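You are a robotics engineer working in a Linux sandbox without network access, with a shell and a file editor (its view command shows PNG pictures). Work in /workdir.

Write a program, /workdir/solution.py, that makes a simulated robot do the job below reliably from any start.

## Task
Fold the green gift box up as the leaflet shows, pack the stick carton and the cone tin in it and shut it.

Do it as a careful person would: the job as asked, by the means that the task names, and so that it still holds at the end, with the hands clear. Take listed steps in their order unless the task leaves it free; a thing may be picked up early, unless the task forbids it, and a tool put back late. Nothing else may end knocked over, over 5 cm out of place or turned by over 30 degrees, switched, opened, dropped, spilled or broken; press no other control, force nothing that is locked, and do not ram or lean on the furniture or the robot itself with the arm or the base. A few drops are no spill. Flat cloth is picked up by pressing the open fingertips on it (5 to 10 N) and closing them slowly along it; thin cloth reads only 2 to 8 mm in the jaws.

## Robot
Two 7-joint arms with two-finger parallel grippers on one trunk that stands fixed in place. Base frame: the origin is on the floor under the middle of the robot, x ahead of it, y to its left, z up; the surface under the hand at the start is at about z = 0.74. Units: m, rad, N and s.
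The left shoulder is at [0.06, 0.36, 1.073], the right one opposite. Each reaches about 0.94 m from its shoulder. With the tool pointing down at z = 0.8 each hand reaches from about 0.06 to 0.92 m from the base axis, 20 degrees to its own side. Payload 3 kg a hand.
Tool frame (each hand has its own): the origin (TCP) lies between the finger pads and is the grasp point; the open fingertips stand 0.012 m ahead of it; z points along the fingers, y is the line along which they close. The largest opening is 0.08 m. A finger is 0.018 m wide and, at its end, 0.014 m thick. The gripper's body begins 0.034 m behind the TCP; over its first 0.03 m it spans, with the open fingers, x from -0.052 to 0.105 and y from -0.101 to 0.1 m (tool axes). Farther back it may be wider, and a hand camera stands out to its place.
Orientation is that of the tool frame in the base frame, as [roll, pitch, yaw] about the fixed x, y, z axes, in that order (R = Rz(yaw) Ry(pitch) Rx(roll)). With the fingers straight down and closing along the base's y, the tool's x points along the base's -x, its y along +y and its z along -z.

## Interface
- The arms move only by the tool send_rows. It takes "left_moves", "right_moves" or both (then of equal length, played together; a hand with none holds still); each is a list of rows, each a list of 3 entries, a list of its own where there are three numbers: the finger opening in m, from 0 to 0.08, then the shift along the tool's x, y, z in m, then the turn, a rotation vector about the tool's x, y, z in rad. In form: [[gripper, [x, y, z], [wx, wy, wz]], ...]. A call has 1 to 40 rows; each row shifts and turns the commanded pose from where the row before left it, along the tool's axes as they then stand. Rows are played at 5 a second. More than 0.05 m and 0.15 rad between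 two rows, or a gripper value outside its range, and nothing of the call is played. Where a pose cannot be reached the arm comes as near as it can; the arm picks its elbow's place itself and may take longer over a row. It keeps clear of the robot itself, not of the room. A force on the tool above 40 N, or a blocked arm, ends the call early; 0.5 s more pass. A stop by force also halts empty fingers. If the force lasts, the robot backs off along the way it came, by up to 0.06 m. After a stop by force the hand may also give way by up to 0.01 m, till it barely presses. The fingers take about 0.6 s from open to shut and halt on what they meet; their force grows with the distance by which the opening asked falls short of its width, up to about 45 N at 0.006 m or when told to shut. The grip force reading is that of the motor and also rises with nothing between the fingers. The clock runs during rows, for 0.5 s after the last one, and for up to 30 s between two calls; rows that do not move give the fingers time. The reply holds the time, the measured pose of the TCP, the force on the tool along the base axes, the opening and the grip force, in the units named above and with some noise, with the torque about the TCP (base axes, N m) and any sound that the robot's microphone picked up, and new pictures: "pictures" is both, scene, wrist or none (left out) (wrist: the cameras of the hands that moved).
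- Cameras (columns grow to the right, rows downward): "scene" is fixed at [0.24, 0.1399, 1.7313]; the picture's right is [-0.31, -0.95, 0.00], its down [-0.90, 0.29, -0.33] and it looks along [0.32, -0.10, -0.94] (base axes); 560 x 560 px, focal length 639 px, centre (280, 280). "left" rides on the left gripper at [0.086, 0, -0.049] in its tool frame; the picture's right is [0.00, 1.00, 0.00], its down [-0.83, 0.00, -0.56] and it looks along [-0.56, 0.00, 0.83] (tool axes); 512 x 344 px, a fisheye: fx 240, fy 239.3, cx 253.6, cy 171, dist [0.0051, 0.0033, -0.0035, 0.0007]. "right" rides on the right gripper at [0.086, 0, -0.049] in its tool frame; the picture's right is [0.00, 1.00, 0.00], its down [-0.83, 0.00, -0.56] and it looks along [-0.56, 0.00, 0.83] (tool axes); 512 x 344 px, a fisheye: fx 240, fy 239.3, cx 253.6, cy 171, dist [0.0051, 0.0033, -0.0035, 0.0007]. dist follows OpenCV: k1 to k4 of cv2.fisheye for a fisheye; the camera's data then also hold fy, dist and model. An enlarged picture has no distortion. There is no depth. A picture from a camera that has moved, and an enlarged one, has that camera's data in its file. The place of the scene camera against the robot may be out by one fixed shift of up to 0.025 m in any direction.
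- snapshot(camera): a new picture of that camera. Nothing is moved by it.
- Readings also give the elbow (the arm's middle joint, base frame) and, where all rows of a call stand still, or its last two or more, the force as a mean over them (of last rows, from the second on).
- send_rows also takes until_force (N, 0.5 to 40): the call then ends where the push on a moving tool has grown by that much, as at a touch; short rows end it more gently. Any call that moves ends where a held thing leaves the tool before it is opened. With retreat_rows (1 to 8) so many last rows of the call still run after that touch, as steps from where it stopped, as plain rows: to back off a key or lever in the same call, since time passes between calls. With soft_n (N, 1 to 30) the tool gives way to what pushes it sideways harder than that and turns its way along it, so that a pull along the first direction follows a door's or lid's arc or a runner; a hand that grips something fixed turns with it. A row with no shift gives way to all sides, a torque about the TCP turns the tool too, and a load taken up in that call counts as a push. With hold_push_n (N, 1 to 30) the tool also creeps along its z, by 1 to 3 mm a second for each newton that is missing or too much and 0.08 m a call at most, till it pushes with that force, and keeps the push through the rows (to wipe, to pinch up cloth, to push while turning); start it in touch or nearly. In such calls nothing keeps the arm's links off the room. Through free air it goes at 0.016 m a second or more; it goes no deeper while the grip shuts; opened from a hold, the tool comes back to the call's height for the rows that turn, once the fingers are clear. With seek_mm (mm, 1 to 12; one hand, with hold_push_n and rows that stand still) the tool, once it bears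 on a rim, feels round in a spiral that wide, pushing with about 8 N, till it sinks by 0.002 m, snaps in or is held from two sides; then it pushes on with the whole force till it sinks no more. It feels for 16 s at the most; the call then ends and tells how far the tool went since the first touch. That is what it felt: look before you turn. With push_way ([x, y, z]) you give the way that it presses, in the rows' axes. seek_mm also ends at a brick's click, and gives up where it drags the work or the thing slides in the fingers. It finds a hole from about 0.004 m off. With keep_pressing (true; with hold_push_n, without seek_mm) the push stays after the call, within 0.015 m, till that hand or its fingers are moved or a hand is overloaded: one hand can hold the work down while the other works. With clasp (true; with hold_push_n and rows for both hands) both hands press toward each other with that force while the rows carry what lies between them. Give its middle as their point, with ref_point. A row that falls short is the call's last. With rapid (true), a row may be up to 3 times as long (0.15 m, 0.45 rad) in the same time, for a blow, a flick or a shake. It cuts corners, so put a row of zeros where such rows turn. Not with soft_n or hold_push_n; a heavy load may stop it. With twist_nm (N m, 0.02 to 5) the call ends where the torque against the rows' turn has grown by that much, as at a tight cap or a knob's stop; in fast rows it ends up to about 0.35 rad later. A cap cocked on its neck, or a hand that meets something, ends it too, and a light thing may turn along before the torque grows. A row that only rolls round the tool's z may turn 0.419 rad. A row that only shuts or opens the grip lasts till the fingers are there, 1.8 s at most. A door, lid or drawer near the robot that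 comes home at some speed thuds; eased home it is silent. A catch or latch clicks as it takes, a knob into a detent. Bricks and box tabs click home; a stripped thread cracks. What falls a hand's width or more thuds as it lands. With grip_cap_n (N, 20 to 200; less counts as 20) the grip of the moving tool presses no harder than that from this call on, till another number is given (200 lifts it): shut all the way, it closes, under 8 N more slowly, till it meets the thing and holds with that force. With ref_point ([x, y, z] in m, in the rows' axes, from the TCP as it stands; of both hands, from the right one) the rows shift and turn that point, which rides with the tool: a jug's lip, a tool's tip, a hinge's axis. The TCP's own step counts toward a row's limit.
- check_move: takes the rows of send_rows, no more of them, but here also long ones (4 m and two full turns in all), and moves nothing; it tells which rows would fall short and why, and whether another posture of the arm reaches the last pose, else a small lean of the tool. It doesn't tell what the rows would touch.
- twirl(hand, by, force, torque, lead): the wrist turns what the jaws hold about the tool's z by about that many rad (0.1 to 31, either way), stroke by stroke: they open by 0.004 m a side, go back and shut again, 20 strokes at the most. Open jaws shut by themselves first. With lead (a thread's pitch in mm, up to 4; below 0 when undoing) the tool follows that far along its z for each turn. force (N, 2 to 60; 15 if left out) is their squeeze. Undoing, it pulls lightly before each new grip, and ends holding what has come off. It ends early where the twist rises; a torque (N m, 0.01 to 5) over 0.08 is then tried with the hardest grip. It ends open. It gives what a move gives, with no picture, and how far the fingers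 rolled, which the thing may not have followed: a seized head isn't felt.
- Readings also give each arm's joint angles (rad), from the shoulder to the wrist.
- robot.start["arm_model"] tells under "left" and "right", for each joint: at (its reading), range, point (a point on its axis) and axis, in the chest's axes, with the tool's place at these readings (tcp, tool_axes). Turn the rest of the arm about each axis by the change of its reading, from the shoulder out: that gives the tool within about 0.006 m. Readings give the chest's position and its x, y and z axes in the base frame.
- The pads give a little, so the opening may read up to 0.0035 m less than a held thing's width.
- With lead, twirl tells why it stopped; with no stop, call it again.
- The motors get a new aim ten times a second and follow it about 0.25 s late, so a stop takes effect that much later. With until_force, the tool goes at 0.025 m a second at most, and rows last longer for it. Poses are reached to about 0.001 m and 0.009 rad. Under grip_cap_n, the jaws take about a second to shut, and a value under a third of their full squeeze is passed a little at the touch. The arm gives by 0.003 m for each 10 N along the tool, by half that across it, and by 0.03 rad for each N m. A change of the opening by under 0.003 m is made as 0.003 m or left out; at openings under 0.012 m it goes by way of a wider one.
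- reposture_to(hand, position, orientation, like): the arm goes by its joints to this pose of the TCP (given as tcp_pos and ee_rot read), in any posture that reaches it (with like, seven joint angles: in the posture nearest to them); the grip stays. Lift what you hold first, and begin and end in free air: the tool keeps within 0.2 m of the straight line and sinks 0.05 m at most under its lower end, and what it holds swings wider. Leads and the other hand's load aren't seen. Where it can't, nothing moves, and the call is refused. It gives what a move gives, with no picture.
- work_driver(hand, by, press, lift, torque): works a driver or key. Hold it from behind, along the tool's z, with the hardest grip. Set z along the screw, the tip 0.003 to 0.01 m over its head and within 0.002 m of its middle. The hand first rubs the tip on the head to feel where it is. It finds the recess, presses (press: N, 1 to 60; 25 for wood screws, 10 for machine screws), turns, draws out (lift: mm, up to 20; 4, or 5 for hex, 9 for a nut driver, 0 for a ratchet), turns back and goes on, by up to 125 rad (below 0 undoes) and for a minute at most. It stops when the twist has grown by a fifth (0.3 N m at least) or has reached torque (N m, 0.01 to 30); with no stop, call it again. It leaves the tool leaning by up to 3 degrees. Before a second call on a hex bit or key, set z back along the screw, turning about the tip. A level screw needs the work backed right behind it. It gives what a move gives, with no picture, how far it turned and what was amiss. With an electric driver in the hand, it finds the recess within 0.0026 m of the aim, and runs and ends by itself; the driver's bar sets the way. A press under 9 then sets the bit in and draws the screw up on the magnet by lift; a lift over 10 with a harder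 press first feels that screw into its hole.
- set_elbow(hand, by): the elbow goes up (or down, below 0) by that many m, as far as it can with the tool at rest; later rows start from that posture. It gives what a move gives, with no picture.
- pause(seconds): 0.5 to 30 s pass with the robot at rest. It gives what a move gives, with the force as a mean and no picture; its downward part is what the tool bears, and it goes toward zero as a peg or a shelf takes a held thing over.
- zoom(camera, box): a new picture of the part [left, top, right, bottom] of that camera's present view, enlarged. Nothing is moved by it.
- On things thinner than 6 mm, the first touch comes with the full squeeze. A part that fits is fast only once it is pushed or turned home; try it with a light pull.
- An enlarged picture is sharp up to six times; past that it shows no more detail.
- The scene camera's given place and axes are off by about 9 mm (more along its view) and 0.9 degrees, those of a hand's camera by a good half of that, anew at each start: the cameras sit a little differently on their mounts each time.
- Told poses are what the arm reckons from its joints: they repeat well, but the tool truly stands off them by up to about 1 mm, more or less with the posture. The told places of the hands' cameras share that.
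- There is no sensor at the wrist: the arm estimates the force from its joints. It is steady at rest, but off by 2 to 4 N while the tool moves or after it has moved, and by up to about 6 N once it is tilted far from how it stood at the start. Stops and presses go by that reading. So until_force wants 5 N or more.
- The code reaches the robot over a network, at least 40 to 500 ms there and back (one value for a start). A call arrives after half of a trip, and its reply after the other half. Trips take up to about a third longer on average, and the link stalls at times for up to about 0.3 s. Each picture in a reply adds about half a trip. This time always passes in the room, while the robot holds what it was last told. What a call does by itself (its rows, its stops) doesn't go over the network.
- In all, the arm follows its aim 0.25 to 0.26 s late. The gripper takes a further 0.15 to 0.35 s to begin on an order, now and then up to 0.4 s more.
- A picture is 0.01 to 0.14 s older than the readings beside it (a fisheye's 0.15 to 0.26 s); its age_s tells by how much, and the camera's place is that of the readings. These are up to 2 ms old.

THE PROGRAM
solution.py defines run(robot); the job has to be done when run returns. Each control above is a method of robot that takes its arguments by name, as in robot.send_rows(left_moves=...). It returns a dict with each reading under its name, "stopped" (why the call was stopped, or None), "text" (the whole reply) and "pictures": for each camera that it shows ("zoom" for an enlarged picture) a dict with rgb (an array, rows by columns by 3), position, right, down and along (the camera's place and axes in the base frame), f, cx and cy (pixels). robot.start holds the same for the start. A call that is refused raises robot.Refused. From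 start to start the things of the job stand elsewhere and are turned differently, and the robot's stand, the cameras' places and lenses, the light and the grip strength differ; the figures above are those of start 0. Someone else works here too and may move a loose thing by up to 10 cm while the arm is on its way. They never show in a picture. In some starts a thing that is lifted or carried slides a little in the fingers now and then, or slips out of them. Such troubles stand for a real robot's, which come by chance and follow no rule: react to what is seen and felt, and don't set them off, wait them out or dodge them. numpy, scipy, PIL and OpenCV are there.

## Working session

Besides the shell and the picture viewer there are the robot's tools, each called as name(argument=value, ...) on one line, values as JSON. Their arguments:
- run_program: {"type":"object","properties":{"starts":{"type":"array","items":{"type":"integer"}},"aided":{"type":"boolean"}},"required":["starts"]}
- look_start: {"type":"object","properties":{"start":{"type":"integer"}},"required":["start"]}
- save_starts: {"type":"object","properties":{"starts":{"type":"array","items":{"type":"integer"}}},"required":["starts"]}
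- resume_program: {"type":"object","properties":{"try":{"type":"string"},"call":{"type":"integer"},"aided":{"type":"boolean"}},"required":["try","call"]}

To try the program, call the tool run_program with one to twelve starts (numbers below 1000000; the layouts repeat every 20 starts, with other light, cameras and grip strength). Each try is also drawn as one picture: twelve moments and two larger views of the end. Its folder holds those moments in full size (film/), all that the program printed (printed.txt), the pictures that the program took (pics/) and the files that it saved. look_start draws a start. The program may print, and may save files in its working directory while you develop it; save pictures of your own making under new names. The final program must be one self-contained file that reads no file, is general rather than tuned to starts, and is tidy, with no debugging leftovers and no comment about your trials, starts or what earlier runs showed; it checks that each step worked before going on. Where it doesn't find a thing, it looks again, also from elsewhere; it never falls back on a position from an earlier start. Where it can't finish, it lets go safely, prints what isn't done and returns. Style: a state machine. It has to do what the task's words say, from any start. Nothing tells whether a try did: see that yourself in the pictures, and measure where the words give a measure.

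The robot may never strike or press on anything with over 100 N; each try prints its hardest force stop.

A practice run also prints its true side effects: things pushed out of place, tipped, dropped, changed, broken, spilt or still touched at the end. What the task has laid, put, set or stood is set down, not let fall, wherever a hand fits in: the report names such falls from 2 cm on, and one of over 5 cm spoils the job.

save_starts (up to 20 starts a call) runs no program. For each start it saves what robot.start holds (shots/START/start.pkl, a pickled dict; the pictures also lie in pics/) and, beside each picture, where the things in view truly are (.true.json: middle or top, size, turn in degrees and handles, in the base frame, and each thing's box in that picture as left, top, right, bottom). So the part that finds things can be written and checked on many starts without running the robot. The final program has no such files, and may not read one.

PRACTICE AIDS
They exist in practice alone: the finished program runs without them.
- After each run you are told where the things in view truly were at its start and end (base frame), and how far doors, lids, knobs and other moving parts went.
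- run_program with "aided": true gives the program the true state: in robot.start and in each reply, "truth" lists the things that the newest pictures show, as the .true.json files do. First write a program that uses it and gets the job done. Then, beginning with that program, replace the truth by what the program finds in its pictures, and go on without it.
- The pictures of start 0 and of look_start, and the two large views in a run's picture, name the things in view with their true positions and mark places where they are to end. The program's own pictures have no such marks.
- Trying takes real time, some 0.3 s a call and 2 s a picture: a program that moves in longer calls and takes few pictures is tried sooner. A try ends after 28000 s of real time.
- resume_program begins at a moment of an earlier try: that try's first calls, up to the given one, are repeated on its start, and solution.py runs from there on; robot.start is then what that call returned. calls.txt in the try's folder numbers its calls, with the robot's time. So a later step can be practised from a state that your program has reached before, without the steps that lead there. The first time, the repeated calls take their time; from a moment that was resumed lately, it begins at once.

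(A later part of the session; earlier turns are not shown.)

```bash
cd /workdir/dev; cat st.py s2.py s3.py s4.py s5.py
```

```text
SG={'left':-1,'right':1}
def cage(b,B,G):
    def K(F,x,y,z): return {h:H(F,(s*x,y,z),-90,0,0,(-s*14,0,-12),0) for h,s in SG.items()}
    b.go([K(B,165,133,90),K(B,165,133,10),{**K(B,165,133,2.5),'n':2},{**K(B,165,133,-1.5),'n':4},{'left':(None,),'n':1}]); b.show('table')
    z={h:inb(b,B,h)[2] for h in SG}; print(z); z=np.mean(list(z.values()))+0.9
    b.go([{**K(B,165,133,z),'n':1},{**K(B,127,123.5,z),'step':0.008}]); b.show('caged')
    n=int(np.ceil(max(np.linalg.norm(B.p(s*127,123,0)-G.p(s*127,123,0)) for s in (-1,1))/0.01))
    ks=[]
    for i in range(1,n+1):
        t=i/n; F=Frame(B.o+(G.o-B.o)*t,B.yaw+(G.yaw-B.yaw)*t); ks.append(K(F,127,123.5,z))
    b.go(ks); b.show('moved')
    b.go([{**K(G,140,127,z+1),'n':2},K(G,160,127,120)])
def chk(b,tag,keys):
    r=b.check(keys); print('CHECK',tag,r['text'][:230].replace('\n',' | '))
def shift(P,d): return (P[0]+d,)+tuple(P[1:])
def pin(b,B,h,pt,az,fwd=0,side=0,g=60,depth=12,high=100,z0=3,bias=(0,0)):
    """bias: force in N that the hand puts on the work, box axes"""
    x,y=pt; z=z0+9*abs(np.sin(np.radians(fwd))); P=lambda z:H(B,(x,y,z),az,fwd,side,g=g)
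    w=V(0.06,-0.36*SG[h],0)-P(z)[0]; w[2]=0; w=V(0.00050,0.00028,0)*w/np.linalg.norm(w)
    C=V(0.00042,0.00030,0); f=B.R@V(*bias,0)
    b.go(([{h:P(high)}] if high else [])+[{h:P(z+10)},{h:P(z+2.5),'n':2},{h:P(z),'n':2},{h:shift(P(z-2.5),2.5*w),'n':2},{h:shift(P(z-depth),depth*w+C*f),'n':3},{h:(None,),'n':2}]); b.show('pin')
    b.pinned=(h,P(z+3))
def unpin(b,up=None):
    h,P=b.pinned; b.go([{h:P,'n':3}]+([{h:shift(P,V(0,0,up/1000))}] if up else []))
def lift(b,B,h,hinge,u,L,az,half,lean,end,r_end,g=0,push=4.4,high=60,lean0=0,thick=18):
    u=V(*u,0); o=V(*hinge,0); off=-half*u+V(0,0,-12)
    P=lambda r,z,ln=lean0: H(B,o+r*u+V(0,0,z),az,-u[1]*ln,u[0]*ln,off,g)
    zz=thick*np.sin(np.radians(lean0))
    b.go([{h:P(L+7,high)},{h:P(L+5,10)},{h:P(L+4,zz+2.5),'n':2},{h:P(L+4,zz-1.5),'n':4},{h:(None,)}])
    z=zz-1.5+(b.pose(h)[0]-b.cmd[h][0])[2]*1000-0.3
    r=L-3; b.go([{h:P(L+3,z+0.5)},{h:P(r,z),'n':5},{h:(None,)}])
    for i in range(3):
        e=(b.pose(h)[0]-b.cmd[h][0])@(B.R@u)*1000
        print('   edge z %.1f r %.1f e %.1f F'%(z,r,e),b.F(h))
        if e>1.6: break
        r-=2; b.go([{h:P(r,z),'n':2},{h:(None,)}])
    o=o+(r+e-L)*u; r0=L-push; ks=[{h:P(r0,z)}]
    for a in [1,2.5,4.5,7,10,14,18,23,29,35]+list(range(42,end,7))+[end,end]:
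        c,s=cs(a); rr=np.interp(a,[25,65],[r0,r_end]); t=np.interp(a,[40,70],[0,1.5])
        ks.append({h:P(rr*c+t*s,np.interp(a,[0,40],[z,1.5])+rr*s-t*c,np.interp(a,[8,55],[lean0,lean]))})
    return ks,P
def front(b,B):
    b.go({'right':H(B,(130,-130,130),-90,g=0),'left':H(B,(-20,25,130),-90,-20,g=70)})
    pin(b,B,'left',(0,25),-90,fwd=-20,g=70,high=0,bias=(0,-2.2))
    ks,P=lift(b,B,'right',(35,-56.5),(0,-1),60.2,-90,9,28,113,45)
    r=b.go(ks[:9],pictures='wrist'); rep(b,r,'23',B)
    r=b.go(ks[9:],pictures='wrist'); rep(b,r,'113',B)
    b.go([{'right':P(20,50,28),'step':0.01},{'right':P(45,100,20)}]); view(b,B,'front')
    unpin(b,90)
def back(b,B):
    b.go([{'left':H(B,(-15,-12,110),-90,12)},{'right':H(B,(230,-60,150),-90)},{'right':H(B,(200,200,130),-90)}])
    pin(b,B,'left',(-15,-12),-90,fwd=12,g=70,high=0,bias=(0,2.2))
    h='right'
    ks,P=lift(b,B,h,(20,227.5),(0,1),54.1,-90,9,8,95,40,high=90)
    r=b.go(ks[:9],pictures='wrist'); rep(b,r,'23',B)
    r=b.go(ks[9:],pictures='wrist'); rep(b,r,'95',B)
    b.go([{h:P(22,45,8),'step':0.01},{h:P(22,90,0)}])
    def G(y,z,g=None,fwd=0): return H(B,(25,y,z+38),0,fwd,10,(0,0,0),g)
    b.go([{h:G(227.5,70,60)},{h:G(227.5,2.5)},{h:(None,None,0.0),'n':6}]); view(b,B,'tuck pinched')
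    def D(al,be): return G(56.5+61.2*cs(al)[0]+109.8*cs(be)[0],1.5+61.2*cs(al)[1]+109.8*cs(be)[1])
    b.go([{h:D(a,c)} for a,c in ((2,2),(5,4),(9,6),(14,8),(20,9),(27,9),(35,9),(45,8),(45,8))]); view(b,B,'45')
    b.go([{h:D(a,c)} for a,c in ((55,7),(65,6),(75,5),(85,4),(95,2),(104,1),(113,0),(113,0))]); view(b,B,'113')
    b.go([{h:D(a,0)} for a in (106,98,91,91)]+[{h:(None,None,0.06),'n':4},{h:shift(D(91,0),V(0,0,0.06))}]); view(b,B,'rest')
ip=np.interp
def err(b,B,h): return B.R.T@(b.pose(h)[0]-b.cmd[h][0])*1000
def table(b,B,P,z=-1.5):
    b.go([P(10),{**P(2.5),'n':2},{**P(z),'n':4},P(z)])
    return {h:z+err(b,B,h)[2] for h in P(0) if h in SG}
def edge_arc(P,y0,z,u,L):
    def arc(a,pre,sl=0,ln=0):
        c,s=cs(a); f=min(ln,90-a)
        return P(y0+u*((L-pre)*c+1.5*s-sl*cs(f)[1]),z+1.5+(L-pre)*s-1.5*c-sl*cs(f)[0],ln)
    return arc
def FP(B): return lambda y,z,ln=0: H(B,(0,y,z),-90,ln,0,(0,9,-12),26)
def engage(b,B,z,y=-116.7):
    h='left'; P=FP(B)
    b.go([{h:P(y-4,z+0.4)},{h:P(y+3,z),'n':6},{h:(None,)}]); e=err(b,B,h); print('edge z %.1f e'%z,e,b.F(h))
    return y+3+e[1]+116.7
def crease_back(b,B):
    h='left'; P=FP(B)
    b.go([{'right':H(B,(120,70,140),0,g=70),h:P(-135,120)},{'right':H(B,(0,70,70),90,-25,g=70),h:P(-123,30)}])
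    pin(b,B,'right',(0,70),90,fwd=-25,g=70,high=0,depth=11,bias=(0,-4))
    z=table(b,B,lambda z:{h:P(-121.5,z)})[h]-0.1
    dy=engage(b,B,z)
    def arc(a,pre):
        f=ip(a,[0,22,30,45],[0,9,10,10]); E=V(56.5+dy,z+1.5)+113*V(-cs(a)[0],cs(a)[1])+(60.2-pre)*V(-cs(a+f)[0],cs(a+f)[1])-1.5*V(cs(a+f)[1],cs(a+f)[0])
        return P(*E,ip(a,[12,45],[0,20]))
    for S in ([0,0.3,0.8,1.5,2.5,4,6,8,10,12.5,15,17.5,20,22.5,25,28,31,34,37],[40,44,48,52]):
        b.go([{h:arc(a,ip(a,[0,8,35,50],[3,4.3,4.3,4.3]))} for a in S+S[-1:]]); view(b,B,f'base {S[-1]}',c=(0,0,50))
    b.go([{h:arc(44,2)},{h:arc(36,0)},{h:arc(28,-6)},{h:P(-135,90,10)}]); view(b,B,'let go',c=(0,0,50))
    unpin(b,50); view(b,B,'unpinned',c=(0,40,50))
    return z
def stepA(b,B,z):
    h='left'; L=60.2; P=FP(B)
    b.go([{'right':H(B,(0,14,60),90,-26,g=70)}])
    pin(b,B,'right',(0,14),90,fwd=-26,g=70,high=0,depth=11,bias=(0,-4))
    B,r=look(b); rep(b,r,'pinned',B); P=FP(B)
    b.go([{h:P(-123,10)},{h:P(-122,z+2),'n':2}])
    arc=edge_arc(P,-56.5+engage(b,B,z),z,-1,L)
    b.go([{h:arc(a,ip(a,[0,15],[3.5,5]),0,ip(a,[7,39],[0,12]))} for a in (0,1,2.5,4.5,7,10,13,16,20,24,28,32,36,39,39)]); view(b,B,'first')
    b.go([{h:arc(30,3,0,9)},{h:arc(18,0,0,4)},{h:arc(12,-4,0,4)},{h:P(-130,20,4)}])
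    unpin(b,12); stepA2(b,B,z,arc)
def stepA2(b,B,z,arc):
    h='left'; P=FP(B)
    pin(b,B,'right',(0,32),90,fwd=-26,g=70,high=0,depth=8,bias=(0,-1.5))
    def arc2(a): return arc(a,ip(a,[11,20,45,70],[1.5,3,3,0]),ip(a,[35,70],[8,12]),ip(a,[12,50,90],[0,24,32]))
    b.go([{h:P(-122,z+4,2)},{h:arc(11,-3,8)},{h:arc(11,0,8)},{h:arc2(11),'n':2}]+[{h:arc2(a)} for a in [13,16,20,25,30,36,43,51,60,70,81,92,103,113,122,129,134,137,140,143,143]]); rep(b,b.snap(h),'143',B)
    b.go([{h:arc2(a)} for a in (146,149,151,151)]); rep(b,b.snap(h),'151',B)
    b.r.pause(seconds=25); rep(b,b.snap(h),'held',B)
    b.go([{h:arc2(a)} for a in (140,125,110,95,80,70)]+[{h:P(-95,55,22)},{h:P(-100,130,10)}])
    unpin(b,110); view(b,B,'A rest')
def repost(b,h,P,j7=0.0):
    s=SG[h]; r=b.r.reposture_to(hand=h,position=P[0].tolist(),orientation=Rot.from_matrix(P[1]).as_euler('xyz').tolist(),like=[0.1,0.3,0.0,2.3,0.0,0.5,j7])
    b.last=r; b.sync(h); print('repost',b.notes(r),np.round(r[h+'_joint angles'],1),np.round(r[h+'_elbow'],2))
def stepB(b,B):
    h='right'; X=20
    P=lambda y,z,ln=0,g=70: H(B,(X,y,z),90,-ln,0,(0,-9,-12),g)
    b.go([{h:P(200,170)},{h:P(282,110)},{h:P(282,42)}])
    repost(b,'left',H(B,(-203,0,130),-180,g=72),-1.5)
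    pin(b,B,'left',(-203,0),-180,g=72,high=45,depth=8,z0=3,bias=(0,1.5))
    B,r=look(b,h); rep(b,r,'pinned',B)
    def K(a,r):
        l=ip(r,[61,130,200],[0,6,9.5]); return V(56.5,1.5)+min(r,61.2)*V(*cs(a))+max(r-61.2,0)*V(*cs(a+l))+1.5*V(cs(a+l)[1],-cs(a+l)[0])
    def edge(a):
        ln=ip(a,[16,24,50,70],[0,8,28,42]); l=ip(a,[18,45],[0,9]); E=V(56.5,1.5)+61.2*V(*cs(a))+163.9*V(*cs(a+l))+1.5*V(cs(a+l)[1],-cs(a+l)[0]); f=min(ln,90-a-l)
        return P(*(E-ip(a,[25,55],[24,15])*V(cs(f)[1],cs(f)[0])),ln)
    T=lambda a,r,ln: {h:P(*K(a,r),ln)}
    b.go([{h:edge(a)} for a in range(16,65,3)]); rep(b,b.snap(h),'64',B)
    b.go([T(a,210,ip(a,[64,72],[38,42])) for a in range(68,105,4)]+[T(104+(210-r)/40,r,42) for r in range(195,40,-15)]); rep(b,b.snap(h),'108',B)
    for S in ([(114,48,40),(121,48,38),(128,48,37),(134,48,36),(139,48,36),(142,48,36),(145,48,36)],[(148,48,36),(151,48,36),(154,48,36),(156,48,36)]):
        b.go([T(*k) for k in S+S[-1:]]); rep(b,b.snap(h),f'B {S[-1]}',B)
    b.r.pause(seconds=15)
    b.go([T(140,48,36),T(120,48,38),T(100,48,43),{h:P(110,50,45)},{h:P(170,60,30)}])
    unpin(b,90); view(b,B,'unpinned',c=(0,60,80))
EAR={1:(80,[[20,-14,30,32,43],[5,-8,30,30,40],[-35,-6,38,32,38],[-45,-8,43,27,35]]),-1:(0,[[-75,14,22,31,36],[-75,14,22,31,36],[-77,7,22,29,37],[-78,2,23,29,35]])}
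def ear_pose(B,s,u,e,w=80):
    g,K=EAR[u]; az,fwd,side,zt,rho=[ip(e,[-28,0,65,132],k) for k in np.array(K).T]
    R=Rx(fwd)@Ry(s*side)@Rz(-90+s*(az+90))@np.diag([1.,-1.,-1.])
    n=V(0,-u*cs(w)[1],cs(w)[0]); X=V(s,0,0); c,sn=cs(e)
    D=X*c+n*sn; N=X*sn-n*c
    sup=9*abs(N@R[:,0])+(7 if g else 14)*abs(N@R[:,1])
    t=V(s*105,u*(56.5+zt*cs(w)[0]),0)+rho*D+(1.5+sup)*N; t[2]=zt
    return (B.p(*(t-12*R[:,2]+(s*(g/2+7)*R[:,1] if g else 0))),B.R@R,g/1000)
def out(P,d): return (P[0]-P[1][:,2]*d/1000,)+tuple(P[1:])
def ear(b,B,h,u,w=84):
    s=SG[h]; E=lambda e: ear_pose(B,s,u,e,w)
    b.go([{h:out(E(-25),110)},{h:out(E(-20),30)},{h:E(-18)},{h:E(-5)}])
    b.go([{h:E(e)} for e in (3,10,18,28,40,40)]); rep(b,b.snap(h),f'ear {u} 40',B)
    b.go([{h:E(e)} for e in (53,67,82,96,110,121,129,134,134,134)]); rep(b,b.snap(h),f'ear {u} 134',B)
    b.r.pause(seconds=2)
    b.go([{h:E(e)} for e in (115,95,75,55,40)]+[{h:out(E(40),100)}])
def ears_side(b,B,h):
    s=SG[h]; o='left' if s>0 else 'right'
    pin(b,B,o,(-s*65,10),-90 if s>0 else -97,g=70,high=0,depth=8)
    ear(b,B,h,1)
    unpin(b,5); rep(b,b.snap(h),'back ear',B)
    pin(b,B,o,(-s*65,-41) if s>0 else (0,-41),-90,g=70,high=0,depth=8)
    ear(b,B,h,-1)
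    unpin(b,100); view(b,B,'ears')
def hold_pose(B,h,z,g=None,x=60,w=88):
    s=SG[h]; return H(B,(s*x,-56.5-(z-1.5)*cs(w)[0],z),-90+s*90,90-w,s*20,g=g)
def hold(b,B,h,w=88,press=4):
    P=lambda z,g=None: hold_pose(B,h,z,g,w=w)
    b.go([{h:P(100,40)},{h:P(29)},{h:P(29,0),'n':1},{h:(None,),'n':4},{h:P(29-press),'n':3},{h:(None,)}]); b.show('hold')
    b.held=(h,P(29),P(110))
def unhold(b):
    h,P,Q=b.held; b.go([{h:P,'n':2},{h:(None,None,0.04)},{h:(None,),'n':3},{h:Q}])
GS=64
def SP(B,s,x,z,ln=0,y=-8,g=GS): return H(B,(s*x,y,z),-90,0,s*ln,(-s*(g/2+14),0,-12),g)
def side_arc(B,s,x0,z):
    def arc(a,pre,sl,ln):
        c,sn=cs(a); f=min(ln,90-a); L=126.3-pre
        return SP(B,s,x0+L*c+1.5*sn-sl*cs(f)[1],z+1.5+L*sn-1.5*c-sl*cs(f)[0],ln)
    return arc
OVER=[(105,112,15),(96,108,15),(85,102,14),(74,93,12),(65,80,9),(59,66,5),(58,52,2),(58,38,0),(58,28,0),(58,22,0)]
def side(b,B,h):
    s=SG[h]; P=lambda x,z,ln=0: SP(B,s,x,z,ln); o='left' if s>0 else 'right'; Q=(*b.cmd[o],0.0)
    up=lambda d: shift(Q,V(0,0,d/1000))
    b.go([{h:P(250,90)},{h:P(243,15),o:up(21)},{h:P(241,2),'n':3},{h:P(236,2)},{h:P(231.5,2),'n':4},{h:(None,)}]); rep(b,b.snap(h),'edge',B)
    b.go([{h:P(230,2),o:up(4),'n':4},{o:up(-1),'n':2},{o:(None,)}]); b.show('down')
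    arc=side_arc(B,s,108.2,0)
    def A(a): return arc(a,ip(a,[5,35,70],[4.5,5,1]),ip(a,[35,70],[9,12]),ip(a,[5,20,50,90],[0,20,20,15]))
    for S in ([5,6,7.5,9,11,13,16,19,22,26,30,34,38],[43,49,56,63,70,77,84,89]):
        b.go([{h:A(a)} for a in S+S[-1:]]); rep(b,b.snap(h),f'side {S[-1]}',B)
    for S in (OVER[:6],OVER[6:]):
        b.go([{h:P(*k),'step':0.01} for k in S+S[-1:]]); rep(b,b.snap(h),f'over {S[-1]}',B)
def squeeze(b,B,h):
    s=SG[h]
    G=lambda z,g: H(B,(s*105,-8,z),-90,g=g)
    b.go([{h:G(22,35)},{h:(None,),'n':3}]); rep(b,b.snap(h),'35',B)
    b.go([{h:G(22,14)},{h:(None,),'n':3}]); rep(b,b.snap(h),'14',B)
    b.go([{h:G(15,14),'n':4},{h:(None,)}]); rep(b,b.snap(h),'palm',B)
    b.go([{h:G(15,0)},{h:(None,),'n':4}]); rep(b,b.snap(h),'shut',B)
    b.go([{h:G(15,50)},{h:(None,),'n':3},{h:G(90,50)}]); rep(b,b.snap(h),'open',B)
def NP(B,s,x,y): return H(B,(s*x,y,122),-90+s*90,-6,s*28,(0,40,-12),80)
def nudge(b,B,h):
    s=SG[h]
    b.go([{h:NP(B,s,205,112)},{h:NP(B,s,138,112)},{h:NP(B,s,138,57),'step':0.012},{h:(None,)}]); rep(b,b.snap(h),'nudge',B)
    b.go([{h:NP(B,s,138,85),'n':2},{h:NP(B,s,215,70)}]); rep(b,b.snap(h),'nudged',B)
def tilt(b,B,h,w):
    b.go([{h:hold_pose(B,h,25,0,w=w),'n':3},{h:(None,)}]); b.held=(h,hold_pose(B,h,29,w=w),hold_pose(B,h,110,w=w))
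def drag(b,B,G,h,o,Po):
    b.go([{h:hold_pose(B,h,29.5,0),'n':2},{h:hold_pose(G,h,29.5,0),o:Po,'step':0.012},{h:hold_pose(G,h,25,0),'n':3},{h:(None,)}]); b.held=(h,hold_pose(G,h,29),hold_pose(G,h,110))
def wait_pose(B,h):
    s=SG[h]; return H(B,(s*250,40,130),-90+s*60,0,s*10,g=80)
def J(b): print('   J',' '.join(f"{h[0]} el {np.round(b.last[h+'_elbow'],2)} {np.round(b.last[h+'_joint angles'],1)}" for h in SG))
def home(b,B,h):
    s=SG[h]; b.go({h:(None,None,0.08)}) if b.g[h]<0.07 else 0
    repost(b,h,H(B,(s*270,0,190),-90+s*60),-1.0)
def swap(b,B,h):
    o='left' if h=='right' else 'right'; s=SG[h]
    unhold(b); b.go({o:shift(b.cmd[o],B.R@V(-s*0.10,-0.02,0.04))}); home(b,B,o)
    b.go([{h:H(B,(s*190,-70,140),-90+s*90,0,s*15,g=40)},{h:hold_pose(B,h,110,40)}]); hold(b,B,h); J(b)
W=Frame((0,0),0)
def wrap(a): return (a+180)%360-180
def WP(xy,z,az,g): return H(W,(xy[0]*1000,xy[1]*1000,z),az,g=g)
def carry(b,h,name,dst,az1,g=80):
    def where():
        t=b.T[name]; return t['centre'],(180+wrap(2*(t['yaw']-180))/2 if 'carton' in name else 180)
    src,az0=where(); b.go([{h:WP(src,70,az0,g)}]); b.snap(h); src,az0=where()
    b.go([{h:WP(src,40,az0,g)},{h:WP(src,20,az0,g)},{h:WP(src,2.5,az0,g),'n':3}])
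    b.go([{h:(None,None,0.0)},{h:(None,),'n':5}],grip_cap_n=20); b.show('gripped')
    b.go([{h:WP(src,70,az0,0)},{h:WP(dst,70,az1,0)},{h:WP(dst,12,az1,0)},{h:WP(dst,2.5,az1,0),'n':3},{h:(None,)},{h:WP(dst,2.5,az1,g)},{h:(None,),'n':3}])
    b.go({h:WP(dst,130,az1,g)},grip_cap_n=200)
```

```bash
cd /workdir/dev; cat s6.py s7.py s8.py model.py clr.py kin.py
```

```text
def tuck_pose(B,h,a,r,g=None,roll=0,up=0):
    s=SG[h]; p,R,g=H(B,(s*50,56.5+r*cs(a)[0],1.5+r*cs(a)[1]),-90+s*90,a-90,s*8,g=g)
    Q=B.R@Ry(s*roll)@B.R.T; o=B.p(s*108.2,0,0)
    return (o+Q@(p-o)+V(0,0,up/1000),Q@R,g)
def hold_tuck(b,B,h,a=80):
    P=lambda a,r,g=None: tuck_pose(B,h,a,r,g)
    b.go([{h:P(a,255,80)},{h:P(a,203)},{h:P(a,203,0)},{h:(None,),'n':5},{h:P(a,200.5),'n':2}]+[{h:P(x,200.5)} for x in np.linspace(a,90,5)[1:]]+[{h:P(90,199.5)},{h:(None,)}]); b.show('tuck held')
    b.held=(h,P(90,203),P(90,260))
OVER2=[(109.7,97,15),(100,89.5,13),(94,82,10),(88,76,5),(82,69,0),(80,64,0),(80,60,0),(80,58,0)]
def side2(b,B,h):
    s=SG[h]; P=lambda x,z,ln=0: SP(B,s,x,z,ln); o='left' if s>0 else 'right'; T=lambda r,roll=0,up=0: tuck_pose(B,o,90,r,0,roll,up)
    def M(tag,ks): rep(b,b.go(ks,pictures='wrist'),tag,B)
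    M('edge',[{h:P(250,90)},{h:P(245,15),o:T(203,3,2)},{h:P(242,2),'n':3},{h:P(236,2)},{h:P(231.5,2),'n':4},{h:(None,)}])
    M('down',[{h:P(230,2),o:T(203),'n':4},{o:T(199.5),'n':2},{o:(None,)}])
    arc=side_arc(B,s,108.2,0)
    def A(a): return arc(a,ip(a,[5,35,70],[4.5,5,1]),ip(a,[35,70],[9,12]),ip(a,[5,20,50,90],[0,20,20,15]))
    for S in ([5,6,7.5,9,11,13,16,19,22,26,30,34,38],[43,49,56,63,70,77,84,89]): M(f'side {S[-1]}',[{h:A(a)} for a in S+S[-1:]])
    for S in (OVER2[:6],OVER2[6:],[(70,55,0),(62,50,0),(58,40,0)],[(58,28,0),(58,24,0)]):
        M(f'over {S[-1]}',[{h:P(*k),'step':0.006} for k in S+S[-1:]])
    G=lambda z,g: H(B,(s*105,-8,z),-90,g=g)
    M('35',[{h:G(24,35)},{h:(None,),'n':3}])
    M('20',[{h:G(24,20)},{h:(None,),'n':3}])
    M('14',[{h:G(24,14)},{h:(None,),'n':3}])
    M('palm',[{h:G(14,14),'n':6},{h:(None,)}])
    M('shut',[{h:G(14,0)},{h:(None,),'n':4}])
    M('open',[{h:G(14,50)},{h:(None,),'n':3},{h:G(90,50)}])
def lock(b,B,h,deep=10):
    s=SG[h]
    def M(tag,ks): rep(b,b.go(ks,pictures='wrist'),tag,B)
    G=lambda z,g,x=105,ln=0: H(B,(s*x,-8,z),-90,0,s*ln,g=g)
    M('20',[{h:G(24,35,100)},{h:(None,),'n':2},{h:G(24,20,101)},{h:(None,),'n':2}])
    M('shut',[{h:G(24,0,103)},{h:(None,),'n':4}])
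    M('loose',[{h:G(24,13,104)},{h:(None,),'n':4}])
    M('palm',[{h:G(14,13,104),'n':6},{h:(None,)}])
    M('palm2',[{h:G(deep,13,104),'n':4},{h:(None,)}])
    M('open',[{h:G(20,50)},{h:(None,),'n':3},{h:G(90,50)}])
def side3(b,B,h):
    s=SG[h]; P=lambda x,z,ln=0: SP(B,s,x,z,ln); o='left' if s>0 else 'right'; T=lambda r,roll=0,up=0: tuck_pose(B,o,90,r,0,roll,up)
    def M(tag,ks): rep(b,b.go(ks,pictures='wrist'),tag,B)
    M('edge',[{h:P(250,90)},{h:P(245,15),o:T(203,3,2)},{h:P(242,2),'n':3},{h:P(236,2)},{h:P(231.5,2),'n':4},{h:(None,)}])
    M('down',[{h:P(230,2),o:T(203),'n':4},{o:T(199.5),'n':2},{o:(None,)}])
    arc=side_arc(B,s,108.2,0)
    def A(a): return arc(a,ip(a,[5,35,70],[4.5,5,1]),ip(a,[35,70],[9,12]),ip(a,[5,20,50,90],[0,20,20,15]))
    for S in ([5,6,7.5,9,11,13,16,19,22,26,30,34,38],[43,49,56,63,70,77,84,89]): M(f'side {S[-1]}',[{h:A(a)} for a in S+S[-1:]])
    for S in (OVER2[:6],OVER2[6:],[(70,55,0),(62,50,0),(58,40,0)],[(58,28,0),(58,24,0)]):
        M(f'over {S[-1]}',[{h:P(*k),'step':0.006} for k in S+S[-1:]])
def let_tuck(b,B,h):
    b.go([{h:tuck_pose(B,h,90,203),'n':2},{h:(None,None,0.08)},{h:(None,),'n':3},{h:tuck_pose(B,h,90,260)}])
def side_pose(B,s,x,z,ln,turn,N,y=0):
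    R=Ry(s*ln)@Rz(-90+s*turn)@np.diag([1.,-1.,-1.]); N=V(s*N[0],0,N[1])
    t=V(s*x,y,z)+9*np.sign(N@R[:,0])*R[:,0]*(abs(N@R[:,0])>1e-6)+14*np.sign(N@R[:,1])*R[:,1]*(abs(N@R[:,1])>1e-6); t[1]=y
    return (B.p(*(t-12*R[:,2])),B.R@R,0.0)
OVER3=[(109.7,96,15),(98,95.5,13),(88,90,10),(79.5,81,6),(73.5,71,2),(71,64.5,0),(70,60,0),(68,55,0),(62,48,0),(58,40,0),(58,24,0)]
def raise_side(b,B,h):
    s=SG[h]; o='left' if s>0 else 'right'; T=lambda r,roll=0,up=0: tuck_pose(B,o,90,r,0,roll,up)
    P=lambda x,z,ln: side_pose(B,s,x,z,ln,90,(1,0))
    def M(tag,ks): rep(b,b.go(ks,pictures='wrist'),tag,B)
    def A(a,roll=0):
        pre,sl,ln=ip(a,[0,14],[0,1.2]),ip(a,[0,24,45,89],[36,35,32,30]),ip(a,[0,24,40,65,89],[30,35,44,38,16])
        hx,hz=216.4*V(*cs(roll)); a+=roll; c,sn=cs(a); f=min(ln,90-a); L=126.3-pre
        return side_pose(B,s,hx-108.2+L*c+1.5*sn-sl*cs(f)[1],hz+1.5+L*sn-1.5*c-sl*cs(f)[0],ln,ip(a,[56,86],[90,0]),(sn,-c) if a>50 else (1,0),ip(a,[56,86],[0,-8]))
    M('edge',[{h:P(260,100,20)},{h:P(250,30,30),o:T(203,8.5,1)},{h:P(230,18,30),'n':2},{h:A(0,8.5),'n':3},{h:(None,)}])
    M('down',[{h:A(24*t,8.5*(1-t)),o:T(203,8.5*(1-t),1-t)} for t in np.linspace(0.1,1,10)]+[{o:T(199.5),'n':2},{o:(None,)}])
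    for S in ([27,30,34,39,44,50],[56,61,66,71,76,81,86,89]): M(f'side {S[-1]}',[{h:A(a)} for a in S+S[-1:]])
    M('opened',[{h:SP(B,s,*OVER3[0],g=g)} for g in np.linspace(8,GS,8)]+[{h:(None,),'n':2}])
def fold_over(b,B,h):
    s=SG[h]; P=lambda x,z,ln=0: SP(B,s,x,z,ln)
    def M(tag,ks): rep(b,b.go(ks,pictures='wrist'),tag,B)
    for S in (OVER3[1:3],OVER3[3:6],OVER3[6:8],OVER3[8:]):
        M(f'over {S[-1]}',[{h:P(*k),'step':0.006} for k in S+S[-1:]])
def fetch(b,h,name,shift_mm=0,tipz=8):
    def where():
        t=b.T[name]; az=180+wrap(2*(t['yaw']-180))/2 if 'carton' in name else 180
        return V(*t['centre'][:2])+shift_mm/1000*V(*cs(az)),az
    src,az=where(); b.go([{h:WP(src,130,az,80)},{h:WP(src,70,az,80)}]); b.snap(h); src,az=where()
    b.go([{h:WP(src,40,az,80)},{h:WP(src,24,az,80)},{h:WP(src,tipz,az,80),'n':3}])
    b.go([{h:(None,None,0.0)},{h:(None,),'n':5}],grip_cap_n=20); b.show('gripped')
    b.go([{h:WP(src,150,az,0)},{h:(None,),'n':3}]); b.show('lifted')
def item(b,B,name): t=b.T[name]; print('     ',name,np.round(B.inv(V(*t['centre'])),1),round(t['yaw']-B.yaw),t.get('tilt'))
def CP(B,k,g):
    x,y,z,fwd,side,yaw=k; R=Rz(yaw)@Rx(fwd)@Ry(side)@Rz(180)@np.diag([1.,-1.,-1.])
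    return (B.p(*(V(x,y,z)-12*R[:,2])),B.R@R,g/1000)
def _mir(P,sx,sy): return [(sx*x,sy*y) for x,y in P]
_EAR=[(105,59.5),(153.5,59.5),(157,63),(157,99.5),(132,113.3),(105,115)]
_WING=[(97,120),(110.8,122.4),(123,129.7),(133,140),(141.3,151.7),(149.8,165.5),(149,201.5),(97,220)]
_TUCK=[(92.4,227.5),(92.4,257.6),(90.6,266.8),(85.4,274.6),(77.6,279.8),(68.4,281.6)]
PANELS={'base':(None,None,None,[(-108.2,-56.5),(108.2,-56.5),(108.2,56.5),(-108.2,56.5)]),
 'fw':('base',(0,-56.5),(0,-1),[(-105,-56.5),(-105,-116.7),(-10.5,-116.7),(-7.4,-109.3),(0,-106.2),(7.4,-109.3),(10.5,-116.7),(105,-116.7),(105,-56.5)]),
 'bw':('base',(0,56.5),(0,1),[(-105,56.5),(105,56.5),(105,117.7),(-105,117.7)]),
 'lid':('bw',(0,117.7),(0,1),[(-97,117.7),(97,117.7),(97,227.5),(-97,227.5)]),
 'tf':('lid',(0,227.5),(0,1),_TUCK+_mir(_TUCK,-1,1)[::-1])}
for _n,_s in (('l',-1),('r',1)):
    PANELS[_n+'fe']=('fw',(_s*105,0),(_s,0),_mir(_EAR,_s,-1))
    PANELS[_n+'be']=('bw',(_s*105,0),(_s,0),_mir(_EAR,_s,1))
    PANELS[_n+'lw']=('lid',(_s*97,0),(_s,0),_mir(_WING,_s,1))
    PANELS[_n+'ow']=('base',(_s*108.2,0),(_s,0),_mir([(108.2,-57.8),(169.4,-57.8),(169.4,57.8),(108.2,57.8)],_s,1))
    PANELS[_n+'wt']=(_n+'ow',(_s*169.4,0),(_s,0),_mir([(169.4,-55),(176.1,-55),(176.1,55),(169.4,55)],_s,1))
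    PANELS[_n+'iw']=(_n+'wt',(_s*176.1,0),(_s,0),_mir([(176.1,-53.8),(234.5,-50.7),(234.5,-38),(237.5,-38),(237.5,-20),(234.5,-20),(234.5,20),(237.5,20),(237.5,38),(234.5,38),(234.5,50.7),(176.1,53.8)],_s,1))
def placed(ang):
    T={'base':(np.eye(3),np.zeros(3))}
    for k,(par,o,d,_) in PANELS.items():
        if par is None: continue
        Q=Rot.from_rotvec(np.radians(ang.get(k,0))*V(d[1],-d[0],0)).as_matrix(); o=V(*o,1.5); R,t=T[par]
        T[k]=(R@Q,R@(o-Q@o)+t)
    return T
import numpy as np, os, sys
os.chdir('/workdir/tmp')
for f in ('lib.py','lib2.py','model.py','st.py','s2.py'): exec(open('/workdir/dev/'+f).read())
import builtins; print=builtins.print
def _samples(P,step=3.):
    P=np.array(P,float); out=[]
    for a,c in zip(P,np.roll(P,-1,0)):
        n=max(1,int(np.linalg.norm(c-a)/step)); out+=[a+(c-a)*i/n for i in range(n)]
    lo,hi=P.min(0),P.max(0); C=P.astype(np.float32)
    out+=[V(x,y) for x in np.arange(lo[0],hi[0],5) for y in np.arange(lo[1],hi[1],5) if cv2.pointPolygonTest(C,(float(x),float(y)),False)>0]
    return np.c_[np.array(out),np.full(len(out),1.5)]
SAMP={k:_samples(v[3]) for k,v in PANELS.items()}
def cloud(ang): return {k:SAMP[k]@R.T+t for k,(R,t) in placed(ang).items()}
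def boxes(w):
    h=w/2; o={'body':(-19.5,19.5,-101,101,-110,-34),'nub':(-52,-28,-16,16,-85,-43),'cam':(76,106,-14,14,-80,-46),'grip':(-24,24,-88,88,-158,-110)}
    for s,n in ((1,'+'),(-1,'-')):
        a=sorted((s*h,s*(h+14))); o['tip'+n]=(-9,9,a[0],a[1],-6,12)
        a=sorted((s*(h+8),s*(h+19))); o['mid'+n]=(-10,10,a[0],a[1],-20,-6)
        a=sorted((s*(h+5),s*(h+24))); o['up'+n]=(-10.5,10.5,a[0],a[1],-34,-20)
    return o
def caps(P,h,B):
    p,R=B.inv(P[0]),B.R.T@P[1]; sh=R.T@(B.inv(V(0.06,-0.36*SG[h],1.073))-p); d=V(sh[0],sh[1],0); d/=np.linalg.norm(d)
    j=V(0,0,-207)+88*d
    return {'stalk':(V(22,0,-92),V(80,0,-68),7),'wrist':(V(0,0,-150),V(0,0,-250),47),'j6':(j,j+V(0,0,-5),62)}
def sdf(P,h,B,pts):
    p,R=B.inv(P[0]),B.R.T@P[1]; q=(pts-p)@R; o={}
    for k,b in boxes((P[2] or 0)*1000).items():
        b=np.array(b).reshape(3,2); d=np.abs(q-b.mean(1))-(b[:,1]-b[:,0])/2
        o[k]=(np.linalg.norm(np.maximum(d,0),axis=1)+np.minimum(d.max(1),0)).min()
    for k,(a,c,r) in caps(P,h,B).items():
        t=np.clip((q-a)@(c-a)/((c-a)@(c-a)),0,1); o[k]=(np.linalg.norm(q-a-t[:,None]*(c-a),axis=1)-r).min()
    return o
_sph=np.random.default_rng(0).normal(size=(150,3)); _sph/=np.linalg.norm(_sph,axis=1)[:,None]
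_hp={}
def handpts(P,h,B):
    p,R=B.inv(P[0]),B.R.T@P[1]; w=round((P[2] or 0)*1000)
    if w not in _hp:
        o={}
        for k,b in boxes(w).items():
            g=[np.linspace(b[2*i],b[2*i+1],max(2,int((b[2*i+1]-b[2*i])/7)+1)) for i in range(3)]
            G=np.stack(np.meshgrid(*g),-1).reshape(-1,3); m=np.zeros(len(G),bool)
            for i in range(3): m|=(G[:,i]==b[2*i])|(G[:,i]==b[2*i+1])
            o[k]=G[m]
        _hp[w]=o
    o=dict(_hp[w])
    for k,(a,c,r) in caps(P,h,B).items(): o[k]=np.concatenate([a+(c-a)*t+r*_sph for t in (0,.5,1)])
    return {k:v@R.T+p for k,v in o.items()}
def clear(B,ang,hands,lim=10,skip=(),extra=None):
    C=cloud(ang); out=[]
    if extra: C.update(extra)
    for h,P in hands.items():
        for k,pts in C.items():
            for part,d in sdf(P,h,B,pts).items():
                d-=1.5
                if d<lim and not any((k==a or a=='*') and part.startswith(c) for a,c in skip): out.append((d,f'{h[0]}.{part}/{k}'))
        for part,pts in handpts(P,h,B).items():
            if pts[:,2].min()<lim and part[:3] not in('tip',): out.append((pts[:,2].min(),f'{h[0]}.{part}/table'))
    if len(hands)==2:
        for k,pts in handpts(hands['left'],'left',B).items():
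            for part,d in sdf(hands['right'],'right',B,pts).items():
                if d<lim+(25 if k in('wrist','j6') and part in('wrist','j6') else 0): out.append((d,f'l.{k}/r.{part}'))
    return sorted(out)
def pc(tag,*a,n=6,**k): print(tag,' '.join(f'{s}={d:.0f}' for d,s in clear(*a,**k)[:n]))
def draw(B,ang,hands,S=1.1,size=460):
    ims=[]
    for A in (np.array([[1,0,0],[0,-1,0]]),np.array([[1,0,0],[0,0,-1]]),np.array([[0,1,0],[0,0,-1]])):
        im=np.full((size*3//4,size,3),255,np.uint8); c=V(size/2,size*0.4 if A[1,1] else size*0.72)
        for h,P in hands.items():
            for k,pts in handpts(P,h,B).items():
                cv2.polylines(im,[cv2.convexHull((pts@A.T*S+c).astype(np.int32))],True,(200,0,0) if h=='left' else (0,0,220),1)
        for k,(R,t) in placed(ang).items():
            q=np.c_[np.array(PANELS[k][3]),np.full(len(PANELS[k][3]),1.5)]@R.T+t
            cv2.polylines(im,[(q@A.T*S+c).astype(np.int32)],True,(0,130,0),1,cv2.LINE_AA)
        ims.append(im)
    return np.hstack(ims)
B0=Frame((0.385,0.0),-90)
import numpy as np, pickle
from scipy.spatial.transform import Rotation as Rot
S=pickle.load(open('/workdir/shots/3/start.pkl','rb')); AM=S['arm_model']; CH=np.array([0,0,1.073])
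def fk(h,q):
    m=AM[h]; R=np.eye(3); t=np.zeros(3); P=[]; A=[]
    for i in range(7):
        p=R@np.array(m['point'][i])+t; a=R@np.array(m['axis'][i]); P.append(p+CH); A.append(a)
        Q=Rot.from_rotvec(a*(q[i]-m['at'][i])).as_matrix(); R=Q@R; t=Q@(t-p)+p
    return R@np.array(m['tcp'])+t+CH, R@np.array(m['tool_axes']).T, np.array(P), np.array(A)
def ik(h,p,R,q0,n=60,pull=0.0,qn=None):
    q=np.array(q0,float)
    for _ in range(n):
        c,Q,P,A=fk(h,q); e=np.r_[p-c,0.3*Rot.from_matrix(R@Q.T).as_rotvec()]
        J=np.vstack([np.cross(A,c-P).T,0.3*A.T]); Ji=J.T@np.linalg.inv(J@J.T+1e-5*np.eye(6)); d=Ji@e
        if qn is not None: d+=pull*(np.eye(7)-Ji@J)@(np.array(qn)-q)
        q+=d*min(1,0.2/max(1e-9,np.abs(d).max()))
        if np.abs(d).max()<1e-4: break
    return q,np.linalg.norm(e)
if __name__=='__main__':
    np.set_printoptions(precision=2,suppress=True)
    for q in ([0.6,0.4,0.1,2.6,1.4,0.1,-2.3],[2.4,-0.7,-2.3,2.6,-1.5,0.3,-0.1]):
        c,Q,P,A=fk('left',q); print(c,P[3],P[5],P[6])
```

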